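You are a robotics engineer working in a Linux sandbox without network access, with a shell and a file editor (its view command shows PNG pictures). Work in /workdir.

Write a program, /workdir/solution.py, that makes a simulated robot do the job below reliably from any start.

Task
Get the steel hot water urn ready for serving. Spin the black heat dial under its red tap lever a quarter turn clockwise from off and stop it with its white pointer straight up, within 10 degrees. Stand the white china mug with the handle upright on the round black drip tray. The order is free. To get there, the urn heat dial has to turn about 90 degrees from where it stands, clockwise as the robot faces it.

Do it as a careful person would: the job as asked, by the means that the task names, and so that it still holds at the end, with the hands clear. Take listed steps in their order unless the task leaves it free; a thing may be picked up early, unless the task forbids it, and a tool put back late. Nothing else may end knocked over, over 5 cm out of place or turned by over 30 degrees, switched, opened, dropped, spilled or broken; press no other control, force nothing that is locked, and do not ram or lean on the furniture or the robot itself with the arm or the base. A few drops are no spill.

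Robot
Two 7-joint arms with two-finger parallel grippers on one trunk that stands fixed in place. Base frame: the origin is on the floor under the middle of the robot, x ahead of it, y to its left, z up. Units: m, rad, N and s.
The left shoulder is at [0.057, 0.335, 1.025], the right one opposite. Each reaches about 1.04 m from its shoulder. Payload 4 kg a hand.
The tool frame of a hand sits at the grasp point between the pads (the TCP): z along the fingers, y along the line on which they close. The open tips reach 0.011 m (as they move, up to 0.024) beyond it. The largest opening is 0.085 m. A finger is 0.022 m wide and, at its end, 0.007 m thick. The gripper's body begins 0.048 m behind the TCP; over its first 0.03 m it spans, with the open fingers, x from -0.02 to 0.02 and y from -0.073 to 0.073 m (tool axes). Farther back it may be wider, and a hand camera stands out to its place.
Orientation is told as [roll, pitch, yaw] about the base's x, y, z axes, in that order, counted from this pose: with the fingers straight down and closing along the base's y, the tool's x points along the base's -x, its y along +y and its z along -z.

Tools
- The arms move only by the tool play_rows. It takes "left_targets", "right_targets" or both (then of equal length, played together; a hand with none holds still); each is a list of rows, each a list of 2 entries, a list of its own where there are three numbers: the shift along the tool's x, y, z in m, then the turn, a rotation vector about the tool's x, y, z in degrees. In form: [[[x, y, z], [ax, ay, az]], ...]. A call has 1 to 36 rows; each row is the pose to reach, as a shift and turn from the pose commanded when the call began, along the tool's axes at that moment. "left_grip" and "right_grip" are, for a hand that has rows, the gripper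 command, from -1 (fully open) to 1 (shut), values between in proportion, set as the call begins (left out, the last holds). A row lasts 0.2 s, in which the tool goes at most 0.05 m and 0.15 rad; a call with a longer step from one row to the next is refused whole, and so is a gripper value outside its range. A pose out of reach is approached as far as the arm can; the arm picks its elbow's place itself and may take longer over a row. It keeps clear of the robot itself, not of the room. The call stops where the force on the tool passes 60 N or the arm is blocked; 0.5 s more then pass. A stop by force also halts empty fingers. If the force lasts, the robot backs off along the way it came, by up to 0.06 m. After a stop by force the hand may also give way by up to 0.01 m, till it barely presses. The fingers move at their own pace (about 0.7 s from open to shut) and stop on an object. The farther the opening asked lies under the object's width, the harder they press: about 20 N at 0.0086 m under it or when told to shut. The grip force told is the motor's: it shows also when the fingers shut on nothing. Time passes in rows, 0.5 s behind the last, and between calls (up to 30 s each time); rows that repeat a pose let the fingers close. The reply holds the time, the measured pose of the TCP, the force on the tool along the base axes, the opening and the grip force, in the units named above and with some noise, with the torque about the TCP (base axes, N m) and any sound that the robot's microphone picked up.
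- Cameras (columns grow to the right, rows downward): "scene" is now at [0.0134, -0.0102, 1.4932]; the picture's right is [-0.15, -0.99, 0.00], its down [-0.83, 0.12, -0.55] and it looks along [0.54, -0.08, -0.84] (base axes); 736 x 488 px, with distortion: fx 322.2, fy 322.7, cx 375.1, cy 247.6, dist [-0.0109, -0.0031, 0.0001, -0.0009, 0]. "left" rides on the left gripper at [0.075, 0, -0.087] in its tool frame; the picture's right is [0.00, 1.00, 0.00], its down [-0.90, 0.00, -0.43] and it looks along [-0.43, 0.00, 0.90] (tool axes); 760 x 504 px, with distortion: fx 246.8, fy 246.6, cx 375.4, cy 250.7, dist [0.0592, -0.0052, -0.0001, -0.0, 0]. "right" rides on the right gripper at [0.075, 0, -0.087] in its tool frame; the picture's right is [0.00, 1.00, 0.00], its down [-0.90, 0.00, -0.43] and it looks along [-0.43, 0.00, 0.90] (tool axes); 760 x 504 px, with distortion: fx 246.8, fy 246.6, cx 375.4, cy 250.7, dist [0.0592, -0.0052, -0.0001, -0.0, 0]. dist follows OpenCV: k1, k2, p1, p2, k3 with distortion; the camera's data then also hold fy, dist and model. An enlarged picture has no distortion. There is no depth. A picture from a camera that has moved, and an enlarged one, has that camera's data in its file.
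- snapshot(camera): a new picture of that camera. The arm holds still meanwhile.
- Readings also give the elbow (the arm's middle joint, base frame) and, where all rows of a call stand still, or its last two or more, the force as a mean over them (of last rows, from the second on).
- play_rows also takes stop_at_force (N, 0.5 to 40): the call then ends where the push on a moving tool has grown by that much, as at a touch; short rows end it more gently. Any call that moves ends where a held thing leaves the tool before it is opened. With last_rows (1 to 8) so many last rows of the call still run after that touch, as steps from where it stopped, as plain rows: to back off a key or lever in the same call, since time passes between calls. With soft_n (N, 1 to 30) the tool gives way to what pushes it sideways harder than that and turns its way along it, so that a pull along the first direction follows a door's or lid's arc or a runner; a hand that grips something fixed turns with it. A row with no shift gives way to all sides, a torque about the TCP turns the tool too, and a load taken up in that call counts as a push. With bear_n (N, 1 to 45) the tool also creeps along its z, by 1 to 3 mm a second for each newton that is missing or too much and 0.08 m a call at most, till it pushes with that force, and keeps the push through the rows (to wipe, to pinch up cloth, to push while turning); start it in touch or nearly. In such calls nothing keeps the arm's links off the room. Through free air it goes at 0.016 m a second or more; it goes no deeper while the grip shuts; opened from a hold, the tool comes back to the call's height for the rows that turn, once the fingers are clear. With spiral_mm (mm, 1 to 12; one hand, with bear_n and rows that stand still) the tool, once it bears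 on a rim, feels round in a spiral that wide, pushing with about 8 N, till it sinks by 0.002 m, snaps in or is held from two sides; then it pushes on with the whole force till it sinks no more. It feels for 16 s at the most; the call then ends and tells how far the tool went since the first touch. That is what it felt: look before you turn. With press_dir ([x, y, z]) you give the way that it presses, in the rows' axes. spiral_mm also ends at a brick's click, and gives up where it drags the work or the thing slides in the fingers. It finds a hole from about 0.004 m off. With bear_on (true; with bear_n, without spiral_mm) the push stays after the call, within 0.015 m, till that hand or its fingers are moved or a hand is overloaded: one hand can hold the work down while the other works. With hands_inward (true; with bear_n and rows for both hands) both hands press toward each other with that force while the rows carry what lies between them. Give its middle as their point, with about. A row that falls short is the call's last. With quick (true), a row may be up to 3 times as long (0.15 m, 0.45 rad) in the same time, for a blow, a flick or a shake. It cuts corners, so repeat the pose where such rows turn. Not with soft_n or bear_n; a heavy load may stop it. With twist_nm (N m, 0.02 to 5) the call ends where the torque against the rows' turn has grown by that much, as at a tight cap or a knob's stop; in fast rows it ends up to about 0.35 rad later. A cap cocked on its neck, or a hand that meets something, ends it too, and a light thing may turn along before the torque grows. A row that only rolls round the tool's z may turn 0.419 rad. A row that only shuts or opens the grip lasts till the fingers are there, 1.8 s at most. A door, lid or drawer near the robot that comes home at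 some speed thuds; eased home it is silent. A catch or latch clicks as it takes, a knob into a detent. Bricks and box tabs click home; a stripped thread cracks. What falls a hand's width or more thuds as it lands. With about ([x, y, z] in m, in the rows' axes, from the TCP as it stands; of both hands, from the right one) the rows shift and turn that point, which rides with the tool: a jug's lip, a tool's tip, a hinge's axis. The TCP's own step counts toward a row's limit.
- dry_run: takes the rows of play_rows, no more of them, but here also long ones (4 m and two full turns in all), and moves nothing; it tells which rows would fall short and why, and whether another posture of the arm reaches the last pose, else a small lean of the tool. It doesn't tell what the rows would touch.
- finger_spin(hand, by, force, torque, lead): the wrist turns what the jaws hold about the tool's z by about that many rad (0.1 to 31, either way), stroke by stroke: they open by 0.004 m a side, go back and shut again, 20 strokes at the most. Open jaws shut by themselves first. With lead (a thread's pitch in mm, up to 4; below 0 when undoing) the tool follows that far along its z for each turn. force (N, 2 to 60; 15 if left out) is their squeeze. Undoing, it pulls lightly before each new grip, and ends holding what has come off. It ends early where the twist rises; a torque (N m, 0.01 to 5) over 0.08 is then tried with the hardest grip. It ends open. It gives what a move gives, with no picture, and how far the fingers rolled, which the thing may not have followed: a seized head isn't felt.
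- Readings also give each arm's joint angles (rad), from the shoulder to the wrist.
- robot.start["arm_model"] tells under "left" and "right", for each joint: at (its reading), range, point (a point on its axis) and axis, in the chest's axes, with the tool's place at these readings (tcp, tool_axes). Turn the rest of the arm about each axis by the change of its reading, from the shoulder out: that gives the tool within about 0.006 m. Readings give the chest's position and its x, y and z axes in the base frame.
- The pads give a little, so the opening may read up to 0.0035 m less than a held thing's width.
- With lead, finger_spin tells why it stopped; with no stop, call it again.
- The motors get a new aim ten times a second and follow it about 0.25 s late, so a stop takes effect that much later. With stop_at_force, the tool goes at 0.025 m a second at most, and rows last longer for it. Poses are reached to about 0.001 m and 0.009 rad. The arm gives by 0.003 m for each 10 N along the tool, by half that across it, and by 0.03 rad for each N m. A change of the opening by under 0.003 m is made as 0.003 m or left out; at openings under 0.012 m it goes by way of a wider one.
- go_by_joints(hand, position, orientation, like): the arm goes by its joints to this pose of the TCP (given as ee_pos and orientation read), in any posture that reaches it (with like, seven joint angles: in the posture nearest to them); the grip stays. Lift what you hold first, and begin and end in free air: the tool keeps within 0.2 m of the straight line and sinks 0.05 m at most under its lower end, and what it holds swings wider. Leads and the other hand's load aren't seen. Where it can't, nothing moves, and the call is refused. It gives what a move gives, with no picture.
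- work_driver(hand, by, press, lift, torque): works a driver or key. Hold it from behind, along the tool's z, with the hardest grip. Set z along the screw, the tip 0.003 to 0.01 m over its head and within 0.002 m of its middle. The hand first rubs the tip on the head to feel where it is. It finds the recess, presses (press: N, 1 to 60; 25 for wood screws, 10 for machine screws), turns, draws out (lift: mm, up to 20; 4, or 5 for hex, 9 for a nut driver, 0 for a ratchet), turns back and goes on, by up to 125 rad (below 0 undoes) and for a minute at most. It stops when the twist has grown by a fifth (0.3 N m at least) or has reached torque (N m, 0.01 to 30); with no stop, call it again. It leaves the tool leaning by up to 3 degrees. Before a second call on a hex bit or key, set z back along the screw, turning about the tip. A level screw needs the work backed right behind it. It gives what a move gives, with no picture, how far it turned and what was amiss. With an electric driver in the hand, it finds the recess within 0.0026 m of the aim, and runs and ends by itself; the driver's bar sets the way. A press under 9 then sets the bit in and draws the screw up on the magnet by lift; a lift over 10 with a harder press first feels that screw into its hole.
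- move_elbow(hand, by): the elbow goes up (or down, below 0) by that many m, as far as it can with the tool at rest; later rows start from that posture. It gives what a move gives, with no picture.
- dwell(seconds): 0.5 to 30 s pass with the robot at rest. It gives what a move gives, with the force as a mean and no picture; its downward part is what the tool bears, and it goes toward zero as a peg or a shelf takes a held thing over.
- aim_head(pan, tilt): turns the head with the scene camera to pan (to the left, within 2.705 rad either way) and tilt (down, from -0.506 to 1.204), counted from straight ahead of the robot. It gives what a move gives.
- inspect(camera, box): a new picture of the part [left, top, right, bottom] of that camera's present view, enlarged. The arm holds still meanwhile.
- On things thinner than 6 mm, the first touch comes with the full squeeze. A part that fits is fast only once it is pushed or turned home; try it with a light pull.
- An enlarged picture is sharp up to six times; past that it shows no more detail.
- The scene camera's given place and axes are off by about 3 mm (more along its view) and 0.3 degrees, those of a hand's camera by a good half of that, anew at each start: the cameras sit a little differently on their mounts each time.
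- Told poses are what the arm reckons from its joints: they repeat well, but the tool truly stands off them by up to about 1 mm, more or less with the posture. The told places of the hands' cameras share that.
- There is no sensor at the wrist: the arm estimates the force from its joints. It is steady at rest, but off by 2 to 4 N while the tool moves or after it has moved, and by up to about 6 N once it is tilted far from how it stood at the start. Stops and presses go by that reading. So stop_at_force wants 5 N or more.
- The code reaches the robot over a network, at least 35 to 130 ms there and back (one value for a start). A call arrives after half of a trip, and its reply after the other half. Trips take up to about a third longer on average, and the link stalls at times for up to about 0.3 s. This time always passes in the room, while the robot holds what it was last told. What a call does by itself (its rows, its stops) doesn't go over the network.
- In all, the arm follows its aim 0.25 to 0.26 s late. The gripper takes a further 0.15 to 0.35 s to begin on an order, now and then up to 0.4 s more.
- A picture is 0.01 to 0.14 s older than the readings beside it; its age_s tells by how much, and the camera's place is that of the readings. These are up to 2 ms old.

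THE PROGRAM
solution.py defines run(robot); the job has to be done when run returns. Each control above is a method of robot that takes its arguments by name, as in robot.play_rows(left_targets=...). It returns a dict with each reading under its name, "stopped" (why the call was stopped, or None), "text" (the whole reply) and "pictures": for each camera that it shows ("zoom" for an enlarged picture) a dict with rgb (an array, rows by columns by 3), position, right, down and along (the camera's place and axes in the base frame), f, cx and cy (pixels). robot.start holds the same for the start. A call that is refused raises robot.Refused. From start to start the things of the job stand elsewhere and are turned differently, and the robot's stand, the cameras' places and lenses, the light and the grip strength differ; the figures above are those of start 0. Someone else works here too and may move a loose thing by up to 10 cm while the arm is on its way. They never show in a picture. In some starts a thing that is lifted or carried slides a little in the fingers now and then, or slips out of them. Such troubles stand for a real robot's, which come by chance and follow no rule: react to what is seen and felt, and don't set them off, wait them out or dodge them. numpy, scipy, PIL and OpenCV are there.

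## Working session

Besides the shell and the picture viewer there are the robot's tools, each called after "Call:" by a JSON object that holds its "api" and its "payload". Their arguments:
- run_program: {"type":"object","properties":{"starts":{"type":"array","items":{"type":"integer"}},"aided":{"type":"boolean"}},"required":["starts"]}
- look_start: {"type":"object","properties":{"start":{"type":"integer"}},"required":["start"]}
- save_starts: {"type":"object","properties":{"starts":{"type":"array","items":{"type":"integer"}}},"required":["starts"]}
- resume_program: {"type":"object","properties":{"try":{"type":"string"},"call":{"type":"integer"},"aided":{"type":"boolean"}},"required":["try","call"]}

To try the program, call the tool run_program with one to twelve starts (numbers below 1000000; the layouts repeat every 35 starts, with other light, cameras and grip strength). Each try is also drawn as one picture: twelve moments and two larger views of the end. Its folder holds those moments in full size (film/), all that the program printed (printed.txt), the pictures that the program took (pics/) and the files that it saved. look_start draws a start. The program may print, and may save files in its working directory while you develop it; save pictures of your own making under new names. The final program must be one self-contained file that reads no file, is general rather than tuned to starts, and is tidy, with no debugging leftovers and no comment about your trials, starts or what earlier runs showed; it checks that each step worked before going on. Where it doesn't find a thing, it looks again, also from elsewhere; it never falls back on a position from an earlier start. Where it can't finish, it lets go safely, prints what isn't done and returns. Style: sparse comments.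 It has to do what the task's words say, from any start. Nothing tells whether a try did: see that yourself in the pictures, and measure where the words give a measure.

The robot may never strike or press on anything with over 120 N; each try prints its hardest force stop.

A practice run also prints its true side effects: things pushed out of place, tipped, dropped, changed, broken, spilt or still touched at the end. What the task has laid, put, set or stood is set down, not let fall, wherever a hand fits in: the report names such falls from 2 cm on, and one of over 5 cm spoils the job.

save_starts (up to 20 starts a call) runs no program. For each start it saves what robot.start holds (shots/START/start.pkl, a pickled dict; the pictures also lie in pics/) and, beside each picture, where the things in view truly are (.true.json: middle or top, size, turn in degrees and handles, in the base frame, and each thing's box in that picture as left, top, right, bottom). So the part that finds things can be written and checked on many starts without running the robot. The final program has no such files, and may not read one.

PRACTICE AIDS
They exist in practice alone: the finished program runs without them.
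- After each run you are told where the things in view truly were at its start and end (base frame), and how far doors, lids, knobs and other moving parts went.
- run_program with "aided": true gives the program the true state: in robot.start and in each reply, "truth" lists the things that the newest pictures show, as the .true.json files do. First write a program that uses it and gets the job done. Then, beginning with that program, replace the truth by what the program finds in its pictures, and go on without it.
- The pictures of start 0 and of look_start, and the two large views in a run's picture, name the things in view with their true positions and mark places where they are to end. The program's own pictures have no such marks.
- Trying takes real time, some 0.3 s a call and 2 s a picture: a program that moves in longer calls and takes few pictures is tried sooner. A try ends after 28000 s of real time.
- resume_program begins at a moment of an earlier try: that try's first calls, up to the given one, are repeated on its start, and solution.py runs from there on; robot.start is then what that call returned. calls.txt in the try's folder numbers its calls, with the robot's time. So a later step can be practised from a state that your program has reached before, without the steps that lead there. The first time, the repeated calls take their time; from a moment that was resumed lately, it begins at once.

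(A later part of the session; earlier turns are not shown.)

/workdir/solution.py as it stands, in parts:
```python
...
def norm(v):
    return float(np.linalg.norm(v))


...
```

Call:
{"api": "run_program", "payload": {"starts": [111,145,156,186,222,226,1003,2017,30011,45678,77777,123456]}}

```text
start 111: the program ran to its end; ended at 155 s after 83 calls; force stops 0; side effects: none; picture: runs/016_start111/film.png
truly, at the start (base frame, m): urn heat dial middle [0.771, -0.09, 0.768], turned to 0.0 degrees (shut 0.0, open 180.0); mug middle [0.655, 0.136, 0.757], turned 48.0 degrees; urn drip grid top [0.628, -0.062, 0.728], turned 160.0 degrees; urn tap lever middle [0.739, -0.102, 0.908], turned to 0.0 degrees (shut 0.0, open 60.0); drip tray middle [0.622, -0.056, 0.719], turned -135.0 degrees; urn plug middle [0.734, -0.451, 0.62], turned -135.0 degrees; urn cord middle [0.794, -0.316, 0.618]
truly, at the end (base frame, m): urn heat dial middle [0.771, -0.09, 0.768], turned to 90.0 degrees (shut 0.0, open 180.0); mug middle [0.637, -0.051, 0.775], turned 35.0 degrees; urn drip grid top [0.628, -0.062, 0.728], turned 160.0 degrees
truly, parts that move: urn heat dial turns from 0 (shut) to 180 (open) degrees: 0 at the start, 0 to 90 on the way, 90 at the end; urn tap lever turns from 0 (shut) to 60 (open) degrees: 0 at the start, 0 to 0 on the way, 0 at the end
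Done: the heat dial's pointer stands straight up
Done: the mug stands on the drip tray

start 145: the program ran to its end; ended at 149 s after 81 calls; force stops 0; side effects: none; picture: runs/016_start145/film.png
truly, at the start (base frame, m): urn heat dial middle [0.735, -0.126, 0.768], turned to 0.0 degrees (shut 0.0, open 180.0); mug middle [0.616, 0.178, 0.757], turned 137.0 degrees; urn drip grid top [0.593, -0.097, 0.728], turned 160.0 degrees; urn tap lever middle [0.704, -0.137, 0.908], turned to 0.0 degrees (shut 0.0, open 60.0); drip tray middle [0.587, -0.092, 0.719], turned -135.0 degrees; urn lid middle [0.871, -0.076, 1.071], turned -70.0 degrees; urn cord middle [0.758, -0.351, 0.618]; hot water urn middle [0.844, -0.086, 0.877], turned -70.0 degrees; urn plug middle [0.699, -0.486, 0.62], turned -135.0 degrees
truly, at the end (base frame, m): urn heat dial middle [0.735, -0.126, 0.768], turned to 89.3 degrees (shut 0.0, open 180.0); mug middle [0.581, -0.08, 0.775], turned 114.0 degrees; urn drip grid top [0.593, -0.097, 0.728], turned 160.0 degrees
truly, parts that move: urn heat dial turns from 0 (shut) to 180 (open) degrees: 0 at the start, 0 to 89.3 on the way, 89.3 at the end; urn tap lever turns from 0 (shut) to 60 (open) degrees: 0 at the start, 0 to 0 on the way, 0 at the end
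Done: the heat dial's pointer stands straight up
Done: the mug stands on the drip tray

start 156: the program ran to its end; ended at 148 s after 83 calls; force stops 0; side effects: none; picture: runs/016_start156/film.png
truly, at the start (base frame, m): urn heat dial middle [0.771, -0.161, 0.768], turned to 0.0 degrees (shut 0.0, open 180.0); mug middle [0.636, 0.141, 0.757], turned -169.0 degrees; urn drip grid top [0.628, -0.133, 0.728], turned 160.0 degrees; urn tap lever middle [0.739, -0.172, 0.908], turned to 0.0 degrees (shut 0.0, open 60.0); drip tray middle [0.622, -0.127, 0.719], turned -135.0 degrees; urn lid middle [0.907, -0.112, 1.071], turned -70.0 degrees
truly, at the end (base frame, m): urn heat dial middle [0.771, -0.161, 0.768], turned to 89.7 degrees (shut 0.0, open 180.0); mug middle [0.617, -0.127, 0.775], turned 170.0 degrees; urn drip grid top [0.629, -0.133, 0.728], turned 160.0 degrees
truly, parts that move: urn heat dial turns from 0 (shut) to 180 (open) degrees: 0 at the start, 0 to 89.7 on the way, 89.7 at the end; urn tap lever turns from 0 (shut) to 60 (open) degrees: 0 at the start, 0 to 0 on the way, 0 at the end
Done: the heat dial's pointer stands straight up
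Done: the mug stands on the drip tray

start 186: the program ran to its end; ended at 154 s after 88 calls; force stops 0; side effects: none; picture: runs/016_start186/film.png
truly, at the start (base frame, m): urn heat dial middle [0.735, -0.126, 0.768], turned to 0.0 degrees (shut 0.0, open 180.0); mug middle [0.552, 0.1, 0.757], turned -131.0 degrees; urn drip grid top [0.593, -0.097, 0.728], turned 160.0 degrees; urn tap lever middle [0.704, -0.137, 0.908], turned to 0.0 degrees (shut 0.0, open 60.0); drip tray middle [0.587, -0.092, 0.719], turned -135.0 degrees; urn plug middle [0.699, -0.486, 0.62], turned -135.0 degrees; urn lid middle [0.871, -0.076, 1.071], turned -70.0 degrees; urn cord middle [0.758, -0.351, 0.618]
truly, at the end (base frame, m): urn heat dial middle [0.735, -0.126, 0.768], turned to 89.8 degrees (shut 0.0, open 180.0); mug middle [0.579, -0.107, 0.775], turned -139.0 degrees; urn drip grid top [0.593, -0.097, 0.728], turned 160.0 degrees
truly, parts that move: urn heat dial turns from 0 (shut) to 180 (open) degrees: 0 at the start, 0 to 89.8 on the way, 89.8 at the end; urn tap lever turns from 0 (shut) to 60 (open) degrees: 0 at the start, 0 to 0 on the way, 0 at the end
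Done: the heat dial's pointer stands straight up
Done: the mug stands on the drip tray

start 222: the program ran to its end; ended at 151 s after 83 calls; force stops 0; side effects: none; picture: runs/016_start222/film.png
truly, at the start (base frame, m): urn heat dial middle [0.735, -0.055, 0.768], turned to 0.0 degrees (shut 0.0, open 180.0); mug middle [0.705, 0.302, 0.757], turned 133.0 degrees; urn drip grid top [0.593, -0.027, 0.728], turned 160.0 degrees; urn tap lever middle [0.704, -0.066, 0.908], turned to 0.0 degrees (shut 0.0, open 60.0); drip tray middle [0.587, -0.021, 0.719], turned -135.0 degrees; urn lid middle [0.871, -0.005, 1.071], turned -70.0 degrees; hot water urn middle [0.844, -0.015, 0.877], turned -70.0 degrees
truly, at the end (base frame, m): urn heat dial middle [0.735, -0.055, 0.768], turned to 89.5 degrees (shut 0.0, open 180.0); mug middle [0.585, -0.008, 0.775], turned 103.0 degrees; urn drip grid top [0.593, -0.027, 0.728], turned 160.0 degrees
truly, parts that move: urn heat dial turns from 0 (shut) to 180 (open) degrees: 0 at the start, 0 to 89.5 on the way, 89.5 at the end; urn tap lever turns from 0 (shut) to 60 (open) degrees: 0 at the start, 0 to 0 on the way, 0 at the end
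Done: the heat dial's pointer stands straight up
Done: the mug stands on the drip tray

start 226: the program ran to its end; ended at 150 s after 83 calls; force stops 0; side effects: none; picture: runs/016_start226/film.png
truly, at the start (base frame, m): urn heat dial middle [0.771, -0.161, 0.768], turned to 0.0 degrees (shut 0.0, open 180.0); mug middle [0.636, 0.141, 0.757], turned -169.0 degrees; urn drip grid top [0.628, -0.133, 0.728], turned 160.0 degrees; urn tap lever middle [0.739, -0.172, 0.908], turned to 0.0 degrees (shut 0.0, open 60.0); drip tray middle [0.622, -0.127, 0.719], turned -135.0 degrees
truly, at the end (base frame, m): urn heat dial middle [0.771, -0.161, 0.768], turned to 90.0 degrees (shut 0.0, open 180.0); mug middle [0.607, -0.123, 0.775], turned 166.0 degrees; urn drip grid top [0.628, -0.133, 0.728], turned 160.0 degrees
truly, parts that move: urn heat dial turns from 0 (shut) to 180 (open) degrees: 0 at the start, 0 to 90 on the way, 90 at the end; urn tap lever turns from 0 (shut) to 60 (open) degrees: 0 at the start, 0 to 0 on the way, 0 at the end
Done: the heat dial's pointer stands straight up
Done: the mug stands on the drip tray

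start 1003: the program ran to its end; ended at 155 s after 90 calls; force stops 0; side effects: none; picture: runs/016_start1003/film.png
truly, at the start (base frame, m): urn heat dial middle [0.771, -0.161, 0.768], turned to 0.0 degrees (shut 0.0, open 180.0); mug middle [0.616, 0.052, 0.757], turned 151.0 degrees; urn drip grid top [0.628, -0.133, 0.728], turned 160.0 degrees; urn tap lever middle [0.739, -0.172, 0.908], turned to 0.0 degrees (shut 0.0, open 60.0); drip tray middle [0.622, -0.127, 0.719], turned -135.0 degrees
truly, at the end (base frame, m): urn heat dial middle [0.771, -0.161, 0.768], turned to 90.1 degrees (shut 0.0, open 180.0); mug middle [0.609, -0.121, 0.775], turned 152.0 degrees; urn drip grid top [0.628, -0.133, 0.728], turned 160.0 degrees
truly, parts that move: urn heat dial turns from 0 (shut) to 180 (open) degrees: 0 at the start, 0 to 90.1 on the way, 90.1 at the end; urn tap lever turns from 0 (shut) to 60 (open) degrees: 0 at the start, 0 to 0 on the way, 0 at the end
Done: the heat dial's pointer stands straight up
Done: the mug stands on the drip tray

start 2017: the program ran to its end; ended at 150 s after 84 calls; force stops 0; side effects: none; picture: runs/016_start2017/film.png
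truly, at the start (base frame, m): urn heat dial middle [0.735, -0.055, 0.768], turned to 0.0 degrees (shut 0.0, open 180.0); mug middle [0.573, 0.198, 0.757], turned -3.0 degrees; urn drip grid top [0.593, -0.027, 0.728], turned 160.0 degrees; urn tap lever middle [0.704, -0.066, 0.908], turned to 0.0 degrees (shut 0.0, open 60.0); drip tray middle [0.587, -0.021, 0.719], turned -135.0 degrees; urn lid middle [0.871, -0.005, 1.071], turned -70.0 degrees
truly, at the end (base frame, m): urn heat dial middle [0.735, -0.055, 0.768], turned to 89.5 degrees (shut 0.0, open 180.0); mug middle [0.601, -0.027, 0.775], turned -20.0 degrees; urn drip grid top [0.593, -0.027, 0.728], turned 160.0 degrees
truly, parts that move: urn heat dial turns from 0 (shut) to 180 (open) degrees: 0 at the start, 0 to 89.5 on the way, 89.5 at the end; urn tap lever turns from 0 (shut) to 60 (open) degrees: 0 at the start, 0 to 0 on the way, 0 at the end
Done: the heat dial's pointer stands straight up
Done: the mug stands on the drip tray

start 30011: the program ran to its end; ended at 157 s after 84 calls; force stops 0; side effects: none; picture: runs/016_start30011/film.png
truly, at the start (base frame, m): urn heat dial middle [0.771, -0.161, 0.768], turned to 0.0 degrees (shut 0.0, open 180.0); mug middle [0.636, 0.141, 0.757], turned -169.0 degrees; urn drip grid top [0.628, -0.133, 0.728], turned 160.0 degrees; urn tap lever middle [0.739, -0.172, 0.908], turned to 0.0 degrees (shut 0.0, open 60.0); drip tray middle [0.622, -0.127, 0.719], turned -135.0 degrees; urn cord middle [0.794, -0.387, 0.618]; urn lid middle [0.907, -0.112, 1.071], turned -70.0 degrees; urn plug middle [0.734, -0.522, 0.62], turned -135.0 degrees; hot water urn middle [0.88, -0.121, 0.877], turned -70.0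 degrees
truly, at the end (base frame, m): urn heat dial middle [0.771, -0.161, 0.768], turned to 89.8 degrees (shut 0.0, open 180.0); mug middle [0.607, -0.124, 0.775], turned 169.0 degrees; urn drip grid top [0.628, -0.133, 0.728], turned 160.0 degrees
truly, parts that move: urn heat dial turns from 0 (shut) to 180 (open) degrees: 0 at the start, 0 to 89.8 on the way, 89.8 at the end; urn tap lever turns from 0 (shut) to 60 (open) degrees: 0 at the start, 0 to 0 on the way, 0 at the end
Done: the heat dial's pointer stands straight up
Done: the mug stands on the drip tray

start 45678: the program ran to its end; ended at 148 s after 82 calls; force stops 0; side effects: none; picture: runs/016_start45678/film.png
truly, at the start (base frame, m): urn heat dial middle [0.771, -0.02, 0.768], turned to 0.0 degrees (shut 0.0, open 180.0); mug middle [0.699, 0.258, 0.757], turned -115.0 degrees; urn drip grid top [0.628, 0.009, 0.728], turned 160.0 degrees; urn tap lever middle [0.739, -0.031, 0.908], turned to 0.0 degrees (shut 0.0, open 60.0); drip tray middle [0.622, 0.014, 0.719], turned -135.0 degrees; urn lid middle [0.907, 0.03, 1.071], turned -70.0 degrees
truly, at the end (base frame, m): urn heat dial middle [0.771, -0.02, 0.768], turned to 90.2 degrees (shut 0.0, open 180.0); mug middle [0.611, 0.002, 0.775], turned -142.0 degrees; urn drip grid top [0.628, 0.009, 0.728], turned 160.0 degrees
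truly, parts that move: urn heat dial turns from 0 (shut) to 180 (open) degrees: 0 at the start, 0 to 90.2 on the way, 90.2 at the end; urn tap lever turns from 0 (shut) to 60 (open) degrees: 0 at the start, 0 to 0 on the way, 0 at the end
Done: the heat dial's pointer stands straight up
Done: the mug stands on the drip tray

start 77777: the program ran to its end; ended at 150 s after 81 calls; force stops 0; side effects: none; picture: runs/016_start77777/film.png
truly, at the start (base frame, m): urn heat dial middle [0.735, -0.055, 0.768], turned to 0.0 degrees (shut 0.0, open 180.0); mug middle [0.605, 0.173, 0.757], turned 12.0 degrees; urn drip grid top [0.593, -0.027, 0.728], turned 160.0 degrees; urn tap lever middle [0.704, -0.066, 0.908], turned to 0.0 degrees (shut 0.0, open 60.0); drip tray middle [0.587, -0.021, 0.719], turned -135.0 degrees; urn lid middle [0.871, -0.005, 1.071], turned -70.0 degrees; urn cord middle [0.758, -0.281, 0.618]; hot water urn middle [0.844, -0.015, 0.877], turned -70.0 degrees; urn plug middle [0.699, -0.416, 0.62], turned -135.0 degrees
truly, at the end (base frame, m): urn heat dial middle [0.735, -0.055, 0.768], turned to 89.7 degrees (shut 0.0, open 180.0); mug middle [0.605, -0.024, 0.775], turned -8.0 degrees; urn drip grid top [0.593, -0.027, 0.728], turned 160.0 degrees
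truly, parts that move: urn heat dial turns from 0 (shut) to 180 (open) degrees: 0 at the start, 0 to 89.7 on the way, 89.7 at the end; urn tap lever turns from 0 (shut) to 60 (open) degrees: 0 at the start, 0 to 0 on the way, 0 at the end
Done: the heat dial's pointer stands straight up
Done: the mug stands on the drip tray

start 123456: the program ran to its end; ended at 157 s after 88 calls; force stops 0; side effects: none; picture: runs/016_start123456/film.png
truly, at the start (base frame, m): urn heat dial middle [0.735, -0.126, 0.768], turned to 0.0 degrees (shut 0.0, open 180.0); mug middle [0.552, 0.1, 0.757], turned -131.0 degrees; urn drip grid top [0.593, -0.097, 0.728], turned 160.0 degrees; urn tap lever middle [0.704, -0.137, 0.908], turned to 0.0 degrees (shut 0.0, open 60.0); drip tray middle [0.587, -0.092, 0.719], turned -135.0 degrees; urn lid middle [0.871, -0.076, 1.071], turned -70.0 degrees; urn cord middle [0.758, -0.351, 0.618]; hot water urn middle [0.844, -0.086, 0.877], turned -70.0 degrees; urn plug middle [0.699, -0.486, 0.62], turned -135.0 degrees
truly, at the end (base frame, m): urn heat dial middle [0.735, -0.126, 0.768], turned to 89.7 degrees (shut 0.0, open 180.0); mug middle [0.577, -0.103, 0.775], turned -142.0 degrees; urn drip grid top [0.593, -0.097, 0.728], turned 160.0 degrees
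truly, parts that move: urn heat dial turns from 0 (shut) to 180 (open) degrees: 0 at the start, 0 to 89.7 on the way, 89.7 at the end; urn tap lever turns from 0 (shut) to 60 (open) degrees: 0 at the start, 0 to 0 on the way, 0 at the end
Done: the heat dial's pointer stands straight up
Done: the mug stands on the drip tray
```

```bash
cd /workdir && md5sum solution.py runs/016_start111/solution.py && python3 - <<'EOF'
import numpy as np, glob, os
from PIL import Image, ImageDraw
rows = {111:(0.637,-0.051,35,0.622,-0.056),145:(0.581,-0.08,114,0.587,-0.092),156:(0.617,-0.127,170,0.622,-0.127),
186:(0.579,-0.107,-139,0.587,-0.092),222:(0.585,-0.008,103,0.587,-0.021),226:(0.607,-0.123,166,0.622,-0.127),
1003:(0.609,-0.121,152,0.622,-0.127),2017:(0.601,-0.027,-20,0.587,-0.021),30011:(0.607,-0.124,169,0.622,-0.127),
45678:(0.611,0.002,-142,0.622,0.014),77777:(0.605,-0.024,-8,0.587,-0.021),123456:(0.577,-0.103,-142,0.587,-0.092)}
for s,(x,y,a,tx,ty) in rows.items():
    d = np.array([x,y]) - 0.019*np.array([np.cos(np.radians(a)),np.sin(np.radians(a))]) - [tx,ty]
    print(s, (d*1000).round(1), round(1000*np.linalg.norm(d),1))

names = ['078_left','080_left','083_left','085_left','088_left','092_left','094_left','096_left','099_left','102_left','118_zoom','161_zoom']
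W,H = 400,300
sheet = Image.new("RGB",(W*4,H*3))
for k,n in enumerate(names):
    im = Image.open(f"runs/015_start67/pics/{n}.png").convert("RGB")
    if "left" in n: im = im.crop((180,100,580,400))
    im.thumbnail((W,H)); ImageDraw.Draw(im).text((4,4),n,fill=(255,255,0))
    sheet.paste(im,(W*(k%4),H*(k//4)))
sheet.save("dev/m67.png")

dirs = sorted(glob.glob("runs/015_*")+glob.glob("runs/016_*"))
W=220
sheet = Image.new("RGB",(W*8,W*3))
for k,d in enumerate(dirs):
    f = sorted(glob.glob(d+"/pics/*_zoom.png"))[-1]
    im = Image.open(f).convert("RGB"); im.thumbnail((W,W)); ImageDraw.Draw(im).text((4,4),d.split("start")[1],fill=(255,255,0))
    sheet.paste(im,(W*(k%8),W*(k//8)))
sheet.save("dev/ends.png")
EOF
```

```text
2d77a7d049a0566f3b18f5fb64d8461d  solution.py
2d77a7d049a0566f3b18f5fb64d8461d  runs/016_start111/solution.py
111 [-0.6 -5.9] 5.9
145 [ 1.7 -5.4] 5.6
156 [13.7 -3.3] 14.1
186 [ 6.3 -2.5] 6.8
222 [ 2.3 -5.5] 6.0
226 [ 3.4 -0.6] 3.5
1003 [ 3.8 -2.9] 4.8
2017 [-3.9  0.5] 3.9
30011 [ 3.7 -0.6] 3.7
45678 [ 4.  -0.3] 4.0
77777 [-0.8 -0.4] 0.9
123456 [5.  0.7] 5.0
```

View /workdir/dev/m67.png

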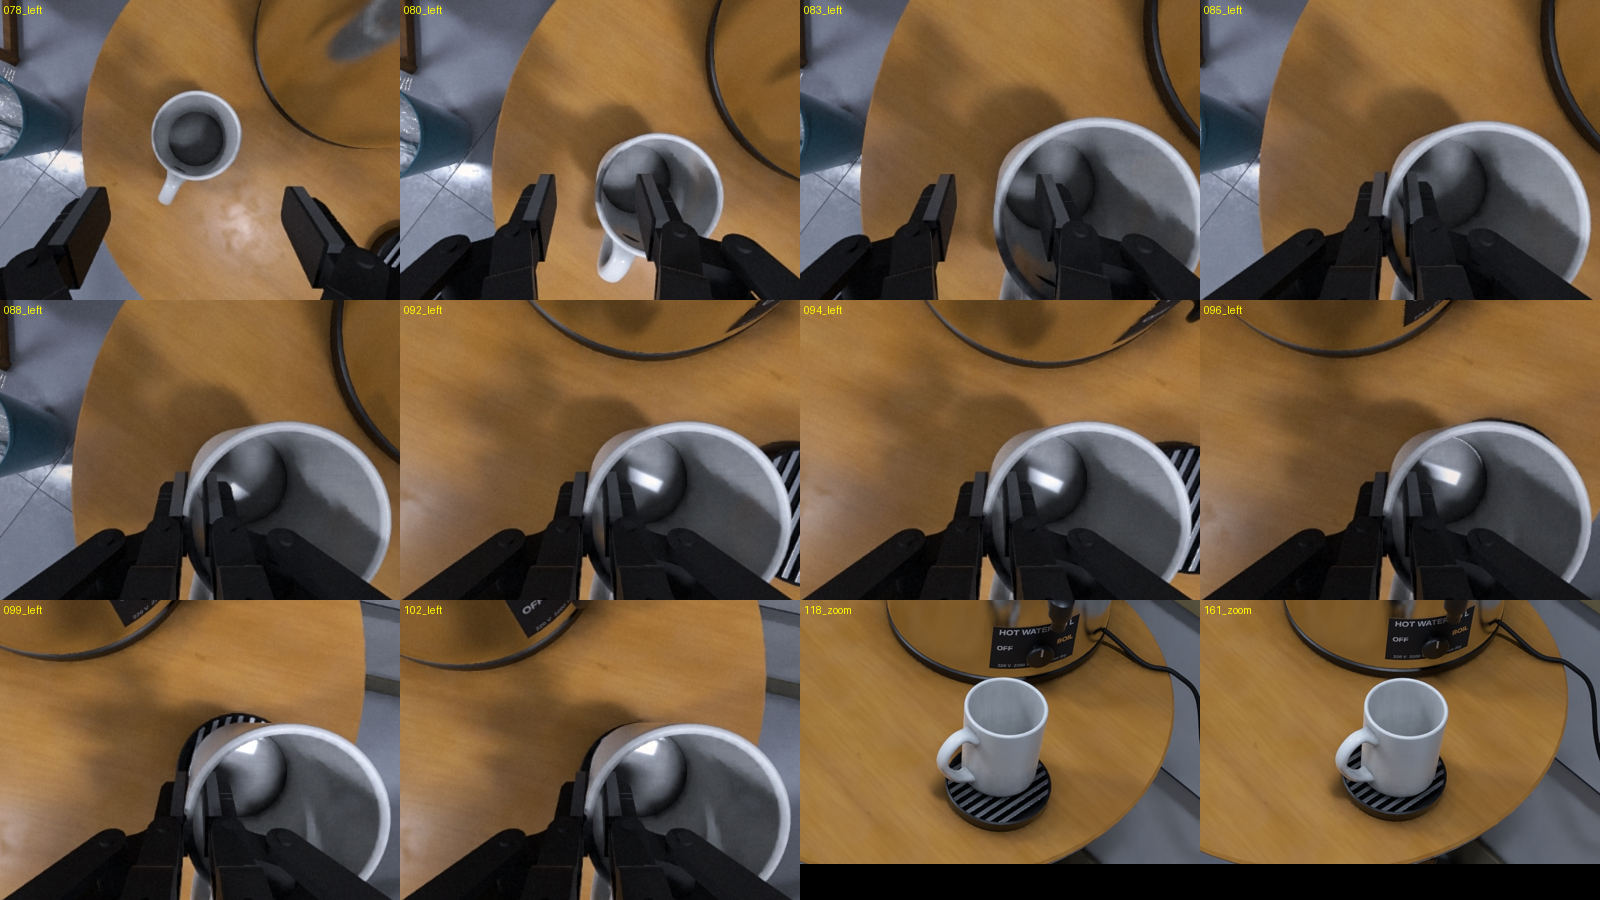

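View /workdir/dev/ends.png

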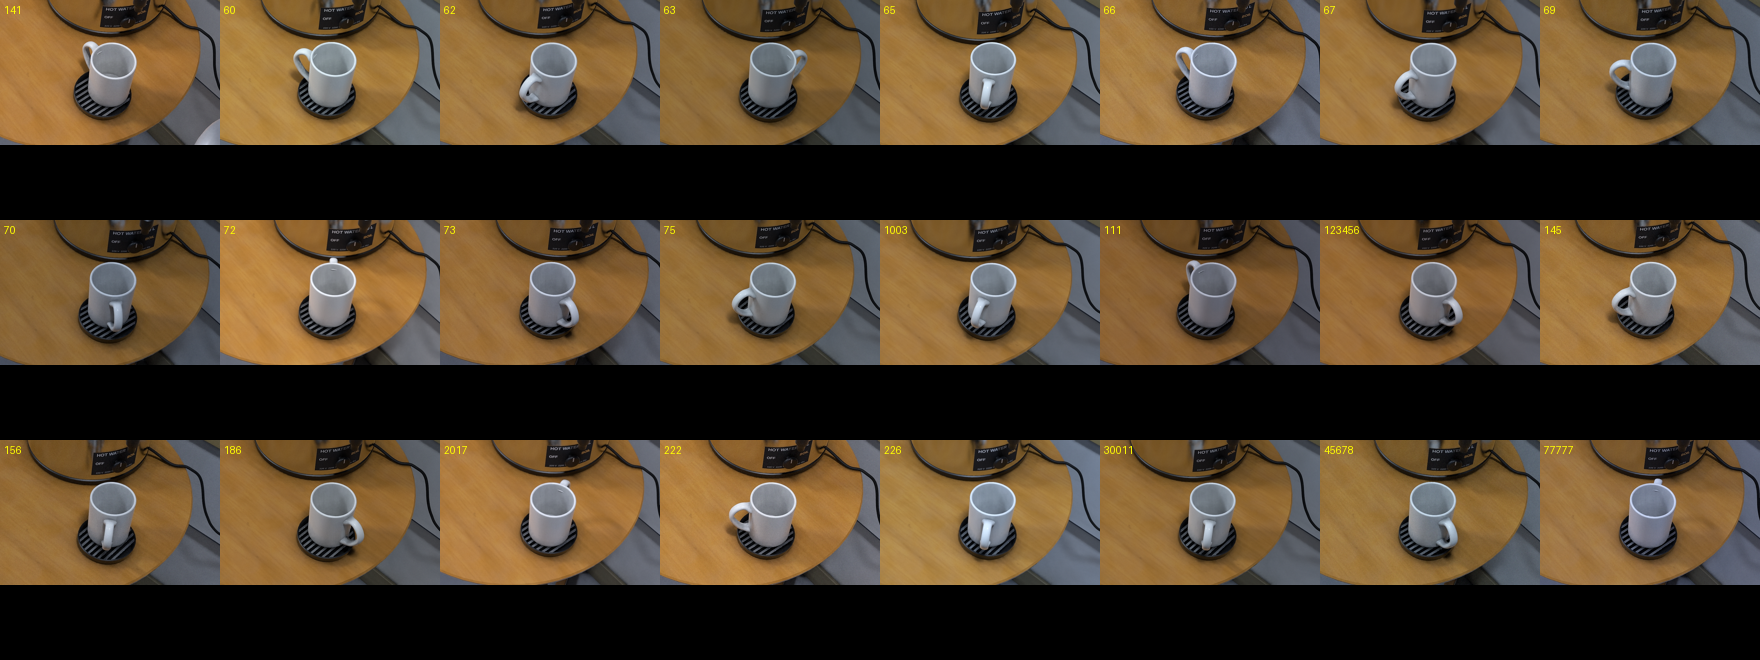

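Call:
{"api": "run_program", "payload": {"starts": [354,358,359,360,363,364,365,367,368,369,370,371]}}

```text
start 354: the program ran to its end; ended at 150 s after 82 calls; force stops 0; side effects: none; picture: runs/017_start354/film.png
truly, at the start (base frame, m): urn heat dial middle [0.735, -0.055, 0.768], turned to 0.0 degrees (shut 0.0, open 180.0); mug middle [0.603, 0.169, 0.757], turned 84.0 degrees; urn drip grid top [0.593, -0.027, 0.728], turned 160.0 degrees; urn tap lever middle [0.704, -0.066, 0.908], turned to 0.0 degrees (shut 0.0, open 60.0); drip tray middle [0.587, -0.021, 0.719], turned -135.0 degrees; urn plug middle [0.699, -0.416, 0.62], turned -135.0 degrees; urn cord middle [0.758, -0.281, 0.618]; urn lid middle [0.871, -0.005, 1.071], turned -70.0 degrees; hot water urn middle [0.844, -0.015, 0.877], turned -70.0 degrees
truly, at the end (base frame, m): urn heat dial middle [0.735, -0.055, 0.768], turned to 89.5 degrees (shut 0.0, open 180.0); mug middle [0.595, -0.012, 0.775], turned 67.0 degrees; urn drip grid top [0.593, -0.027, 0.728], turned 160.0 degrees
truly, parts that move: urn heat dial turns from 0 (shut) to 180 (open) degrees: 0 at the start, 0 to 89.5 on the way, 89.5 at the end; urn tap lever turns from 0 (shut) to 60 (open) degrees: 0 at the start, 0 to 0 on the way, 0 at the end
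Done: the heat dial's pointer stands straight up
Done: the mug stands on the drip tray

start 358: the program ran to its end; ended at 153 s after 87 calls; force stops 0; side effects: none; picture: runs/017_start358/film.png
truly, at the start (base frame, m): urn heat dial middle [0.7, -0.09, 0.768], turned to 0.0 degrees (shut 0.0, open 180.0); mug middle [0.544, 0.162, 0.757], turned 34.0 degrees; urn drip grid top [0.557, -0.062, 0.728], turned 160.0 degrees; urn tap lever middle [0.669, -0.102, 0.908], turned to 0.0 degrees (shut 0.0, open 60.0); drip tray middle [0.552, -0.056, 0.719], turned -135.0 degrees; urn lid middle [0.836, -0.041, 1.071], turned -70.0 degrees; hot water urn middle [0.809, -0.051, 0.877], turned -70.0 degrees; urn cord middle [0.723, -0.316, 0.618]; urn plug middle [0.663, -0.451, 0.62], turned -135.0 degrees
truly, at the end (base frame, m): urn heat dial middle [0.7, -0.09, 0.768], turned to 90.1 degrees (shut 0.0, open 180.0); mug middle [0.567, -0.049, 0.775], turned 20.0 degrees; urn drip grid top [0.557, -0.062, 0.728], turned 160.0 degrees
truly, parts that move: urn heat dial turns from 0 (shut) to 180 (open) degrees: 0 at the start, 0 to 90.1 on the way, 90.1 at the end; urn tap lever turns from 0 (shut) to 60 (open) degrees: 0 at the start, 0 to 0 on the way, 0 at the end
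Done: the heat dial's pointer stands straight up
Done: the mug stands on the drip tray

start 359: the program ran to its end; ended at 152 s after 84 calls; force stops 0; side effects: none; picture: runs/017_start359/film.png
truly, at the start (base frame, m): urn heat dial middle [0.735, -0.055, 0.768], turned to 0.0 degrees (shut 0.0, open 180.0); mug middle [0.571, 0.167, 0.757], turned -24.0 degrees; urn drip grid top [0.593, -0.027, 0.728], turned 160.0 degrees; urn tap lever middle [0.704, -0.066, 0.908], turned to 0.0 degrees (shut 0.0, open 60.0); drip tray middle [0.587, -0.021, 0.719], turned -135.0 degrees; urn plug middle [0.699, -0.416, 0.62], turned -135.0 degrees; urn cord middle [0.758, -0.281, 0.618]; urn lid middle [0.871, -0.005, 1.071], turned -70.0 degrees; hot water urn middle [0.844, -0.015, 0.877], turned -70.0 degrees
truly, at the end (base frame, m): urn heat dial middle [0.735, -0.055, 0.768], turned to 90.7 degrees (shut 0.0, open 180.0); mug middle [0.603, -0.026, 0.775], turned -33.0 degrees; urn drip grid top [0.593, -0.027, 0.728], turned 160.0 degrees
truly, parts that move: urn heat dial turns from 0 (shut) to 180 (open) degrees: 0 at the start, 0 to 90.7 on the way, 90.7 at the end; urn tap lever turns from 0 (shut) to 60 (open) degrees: 0 at the start, 0 to 0 on the way, 0 at the end
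Done: the heat dial's pointer stands straight up
Done: the mug stands on the drip tray

start 360: the program ran to its end; ended at 147 s after 81 calls; force stops 0; side effects: none; picture: runs/017_start360/film.png
truly, at the start (base frame, m): urn heat dial middle [0.806, -0.126, 0.768], turned to 0.0 degrees (shut 0.0, open 180.0); mug middle [0.761, 0.217, 0.757], turned 112.0 degrees; urn drip grid top [0.663, -0.098, 0.728], turned 160.0 degrees; urn tap lever middle [0.775, -0.137, 0.908], turned to 0.0 degrees (shut 0.0, open 60.0); drip tray middle [0.658, -0.092, 0.719], turned -135.0 degrees
truly, at the end (base frame, m): urn heat dial middle [0.806, -0.126, 0.768], turned to 90.1 degrees (shut 0.0, open 180.0); mug middle [0.659, -0.073, 0.775], turned 85.0 degrees
truly, parts that move: urn heat dial turns from 0 (shut) to 180 (open) degrees: 0 at the start, 0 to 90.1 on the way, 90.1 at the end; urn tap lever turns from 0 (shut) to 60 (open) degrees: 0 at the start, 0 to 0 on the way, 0 at the end
Done: the heat dial's pointer stands straight up
Done: the mug stands on the drip tray

start 363: the program ran to its end; ended at 159 s after 88 calls; force stops 0; side effects: none; picture: runs/017_start363/film.png
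truly, at the start (base frame, m): urn heat dial middle [0.771, -0.161, 0.768], turned to 0.0 degrees (shut 0.0, open 180.0); mug middle [0.688, 0.149, 0.757], turned 40.0 degrees; urn drip grid top [0.628, -0.133, 0.728], turned 160.0 degrees; urn tap lever middle [0.739, -0.172, 0.908], turned to 0.0 degrees (shut 0.0, open 60.0); drip tray middle [0.622, -0.127, 0.719], turned -135.0 degrees; urn cord middle [0.794, -0.387, 0.618]; urn plug middle [0.734, -0.522, 0.62], turned -135.0 degrees; urn lid middle [0.907, -0.112, 1.071], turned -70.0 degrees
truly, at the end (base frame, m): urn heat dial middle [0.771, -0.161, 0.768], turned to 89.7 degrees (shut 0.0, open 180.0); mug middle [0.638, -0.126, 0.775], turned 29.0 degrees; urn drip grid top [0.628, -0.133, 0.728], turned 160.0 degrees
truly, parts that move: urn heat dial turns from 0 (shut) to 180 (open) degrees: 0 at the start, 0 to 89.7 on the way, 89.7 at the end; urn tap lever turns from 0 (shut) to 60 (open) degrees: 0 at the start, 0 to 0 on the way, 0 at the end
Done: the heat dial's pointer stands straight up
Done: the mug stands on the drip tray

start 364: the program ran to its end; ended at 158 s after 86 calls; force stops 0; side effects: none; picture: runs/017_start364/film.png
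truly, at the start (base frame, m): urn heat dial middle [0.735, -0.055, 0.768], turned to 0.0 degrees (shut 0.0, open 180.0); mug middle [0.677, 0.231, 0.757], turned -135.0 degrees; urn drip grid top [0.593, -0.027, 0.728], turned 160.0 degrees; urn tap lever middle [0.704, -0.066, 0.908], turned to 0.0 degrees (shut 0.0, open 60.0); drip tray middle [0.587, -0.021, 0.719], turned -135.0 degrees; urn lid middle [0.871, -0.005, 1.071], turned -70.0 degrees
truly, at the end (base frame, m): urn heat dial middle [0.735, -0.055, 0.768], turned to 89.1 degrees (shut 0.0, open 180.0); mug middle [0.577, -0.025, 0.775], turned -165.0 degrees; urn drip grid top [0.593, -0.027, 0.728], turned 160.0 degrees
truly, parts that move: urn heat dial turns from 0 (shut) to 180 (open) degrees: 0 at the start, 0 to 89.1 on the way, 89.1 at the end; urn tap lever turns from 0 (shut) to 60 (open) degrees: 0 at the start, 0 to 0 on the way, 0 at the end
Done: the heat dial's pointer stands straight up
Done: the mug stands on the drip tray

start 365: the program ran to its end; ended at 154 s after 88 calls; force stops 0; side effects: none; picture: runs/017_start365/film.png
truly, at the start (base frame, m): urn heat dial middle [0.735, -0.055, 0.768], turned to 0.0 degrees (shut 0.0, open 180.0); mug middle [0.605, 0.212, 0.757], turned 98.0 degrees; urn drip grid top [0.593, -0.027, 0.728], turned 160.0 degrees; urn tap lever middle [0.704, -0.066, 0.908], turned to 0.0 degrees (shut 0.0, open 60.0); drip tray middle [0.587, -0.021, 0.719], turned -135.0 degrees; urn lid middle [0.871, -0.005, 1.071], turned -70.0 degrees; hot water urn middle [0.844, -0.015, 0.877], turned -70.0 degrees
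truly, at the end (base frame, m): urn heat dial middle [0.735, -0.055, 0.768], turned to 91.3 degrees (shut 0.0, open 180.0); mug middle [0.589, -0.003, 0.775], turned 84.0 degrees
truly, parts that move: urn heat dial turns from 0 (shut) to 180 (open) degrees: 0 at the start, 0 to 91.3 on the way, 91.3 at the end; urn tap lever turns from 0 (shut) to 60 (open) degrees: 0 at the start, 0 to 0 on the way, 0 at the end
Done: the heat dial's pointer stands straight up
Done: the mug stands on the drip tray

start 367: the program ran to its end; ended at 156 s after 91 calls; force stops 0; side effects: none; picture: runs/017_start367/film.png
truly, at the start (base frame, m): urn heat dial middle [0.806, -0.055, 0.768], turned to 0.0 degrees (shut 0.0, open 180.0); mug middle [0.626, 0.16, 0.757], turned 122.0 degrees; urn drip grid top [0.663, -0.027, 0.728], turned 160.0 degrees; urn tap lever middle [0.775, -0.066, 0.908], turned to 0.0 degrees (shut 0.0, open 60.0); thermometer needle middle [0.807, -0.046, 0.986], turned to -80.0 degrees (shut -120.0, open 120.0); drip tray middle [0.658, -0.021, 0.719], turned -135.0 degrees
truly, at the end (base frame, m): urn heat dial middle [0.806, -0.055, 0.768], turned to 89.4 degrees (shut 0.0, open 180.0); mug middle [0.661, -0.012, 0.775], turned 97.0 degrees
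truly, parts that move: urn heat dial turns from 0 (shut) to 180 (open) degrees: 0 at the start, 0 to 89.4 on the way, 89.4 at the end; urn tap lever turns from 0 (shut) to 60 (open) degrees: 0 at the start, 0 to 0 on the way, 0 at the end; thermometer needle turns from -120 (shut) to 120 (open) degrees: -80 at the start, -80 to -70.9 on the way, -70.9 at the end
Done: the heat dial's pointer stands straight up
Done: the mug stands on the drip tray

start 368: the program ran to its end; ended at 170 s after 97 calls; force stops 0; side effects: none; picture: runs/017_start368/film.png
truly, at the start (base frame, m): urn heat dial middle [0.771, -0.02, 0.768], turned to 0.0 degrees (shut 0.0, open 180.0); mug middle [0.739, 0.328, 0.757], turned -129.0 degrees; urn drip grid top [0.628, 0.009, 0.728], turned 160.0 degrees; urn tap lever middle [0.739, -0.031, 0.908], turned to 0.0 degrees (shut 0.0, open 60.0); thermometer needle middle [0.772, -0.011, 0.986], turned to -80.0 degrees (shut -120.0, open 120.0); drip tray middle [0.622, 0.014, 0.719], turned -135.0 degrees
truly, at the end (base frame, m): urn heat dial middle [0.771, -0.02, 0.768], turned to 89.1 degrees (shut 0.0, open 180.0); mug middle [0.608, 0.008, 0.775], turned -158.0 degrees; urn drip grid top [0.628, 0.008, 0.728], turned 160.0 degrees
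truly, parts that move: urn heat dial turns from 0 (shut) to 180 (open) degrees: 0 at the start, 0 to 89.2 on the way, 89.1 at the end; urn tap lever turns from 0 (shut) to 60 (open) degrees: 0 at the start, 0 to 0 on the way, 0 at the end; thermometer needle turns from -120 (shut) to 120 (open) degrees: -80 at the start, -80 to -63.2 on the way, -63.2 at the end
Done: the heat dial's pointer stands straight up
Done: the mug stands on the drip tray

start 369: the program ran to its end; ended at 143 s after 81 calls; force stops 0; side effects: none; picture: runs/017_start369/film.png
truly, at the start (base frame, m): urn heat dial middle [0.771, -0.02, 0.768], turned to 0.0 degrees (shut 0.0, open 180.0); mug middle [0.628, 0.184, 0.757], turned -129.0 degrees; urn drip grid top [0.628, 0.009, 0.728], turned 160.0 degrees; urn tap lever middle [0.739, -0.031, 0.908], turned to 0.0 degrees (shut 0.0, open 60.0); drip tray middle [0.622, 0.014, 0.719], turned -135.0 degrees; urn lid middle [0.907, 0.03, 1.071], turned -70.0 degrees; urn cord middle [0.794, -0.245, 0.618]
truly, at the end (base frame, m): urn heat dial middle [0.771, -0.02, 0.768], turned to 90.1 degrees (shut 0.0, open 180.0); mug middle [0.609, 0.003, 0.775], turned -146.0 degrees; urn drip grid top [0.628, 0.008, 0.728], turned 160.0 degrees
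truly, parts that move: urn heat dial turns from 0 (shut) to 180 (open) degrees: 0 at the start, 0 to 90.5 on the way, 90.1 at the end; urn tap lever turns from 0 (shut) to 60 (open) degrees: 0 at the start, 0 to 0 on the way, 0 at the end
Done: the heat dial's pointer stands straight up
Done: the mug stands on the drip tray

start 370: the program ran to its end; ended at 159 s after 89 calls; force stops 0; side effects: none; picture: runs/017_start370/film.png
truly, at the start (base frame, m): urn heat dial middle [0.771, -0.09, 0.768], turned to 0.0 degrees (shut 0.0, open 180.0); mug middle [0.634, 0.218, 0.757], turned -150.0 degrees; urn drip grid top [0.628, -0.062, 0.728], turned 160.0 degrees; urn tap lever middle [0.739, -0.102, 0.908], turned to 0.0 degrees (shut 0.0, open 60.0); drip tray middle [0.622, -0.056, 0.719], turned -135.0 degrees; urn plug middle [0.734, -0.451, 0.62], turned -135.0 degrees; urn lid middle [0.907, -0.041, 1.071], turned -70.0 degrees; urn cord middle [0.794, -0.316, 0.618]
truly, at the end (base frame, m): urn heat dial middle [0.771, -0.09, 0.768], turned to 89.9 degrees (shut 0.0, open 180.0); mug middle [0.609, -0.059, 0.775], turned -169.0 degrees; urn drip grid top [0.628, -0.062, 0.728], turned 160.0 degrees
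truly, parts that move: urn heat dial turns from 0 (shut) to 180 (open) degrees: 0 at the start, 0 to 89.9 on the way, 89.9 at the end; urn tap lever turns from 0 (shut) to 60 (open) degrees: 0 at the start, 0 to 0 on the way, 0 at the end
Done: the heat dial's pointer stands straight up
Done: the mug stands on the drip tray

start 371: the program ran to its end; ended at 150 s after 81 calls; force stops 0; side effects: none; picture: runs/017_start371/film.png
truly, at the start (base frame, m): urn heat dial middle [0.735, -0.055, 0.768], turned to 0.0 degrees (shut 0.0, open 180.0); mug middle [0.573, 0.207, 0.757], turned 66.0 degrees; urn drip grid top [0.593, -0.027, 0.728], turned 160.0 degrees; urn tap lever middle [0.704, -0.066, 0.908], turned to 0.0 degrees (shut 0.0, open 60.0); drip tray middle [0.587, -0.021, 0.719], turned -135.0 degrees; urn lid middle [0.871, -0.005, 1.071], turned -70.0 degrees; hot water urn middle [0.844, -0.015, 0.877], turned -70.0 degrees; urn cord middle [0.758, -0.281, 0.618]; urn plug middle [0.699, -0.416, 0.62], turned -135.0 degrees
truly, at the end (base frame, m): urn heat dial middle [0.735, -0.055, 0.768], turned to 90.9 degrees (shut 0.0, open 180.0); mug middle [0.602, -0.016, 0.775], turned 46.0 degrees; urn drip grid top [0.593, -0.027, 0.728], turned 160.0 degrees
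truly, parts that move: urn heat dial turns from 0 (shut) to 180 (open) degrees: 0 at the start, 0 to 90.9 on the way, 90.9 at the end; urn tap lever turns from 0 (shut) to 60 (open) degrees: 0 at the start, 0 to 0 on the way, 0 at the end
Done: the heat dial's pointer stands straight up
Done: the mug stands on the drip tray
```

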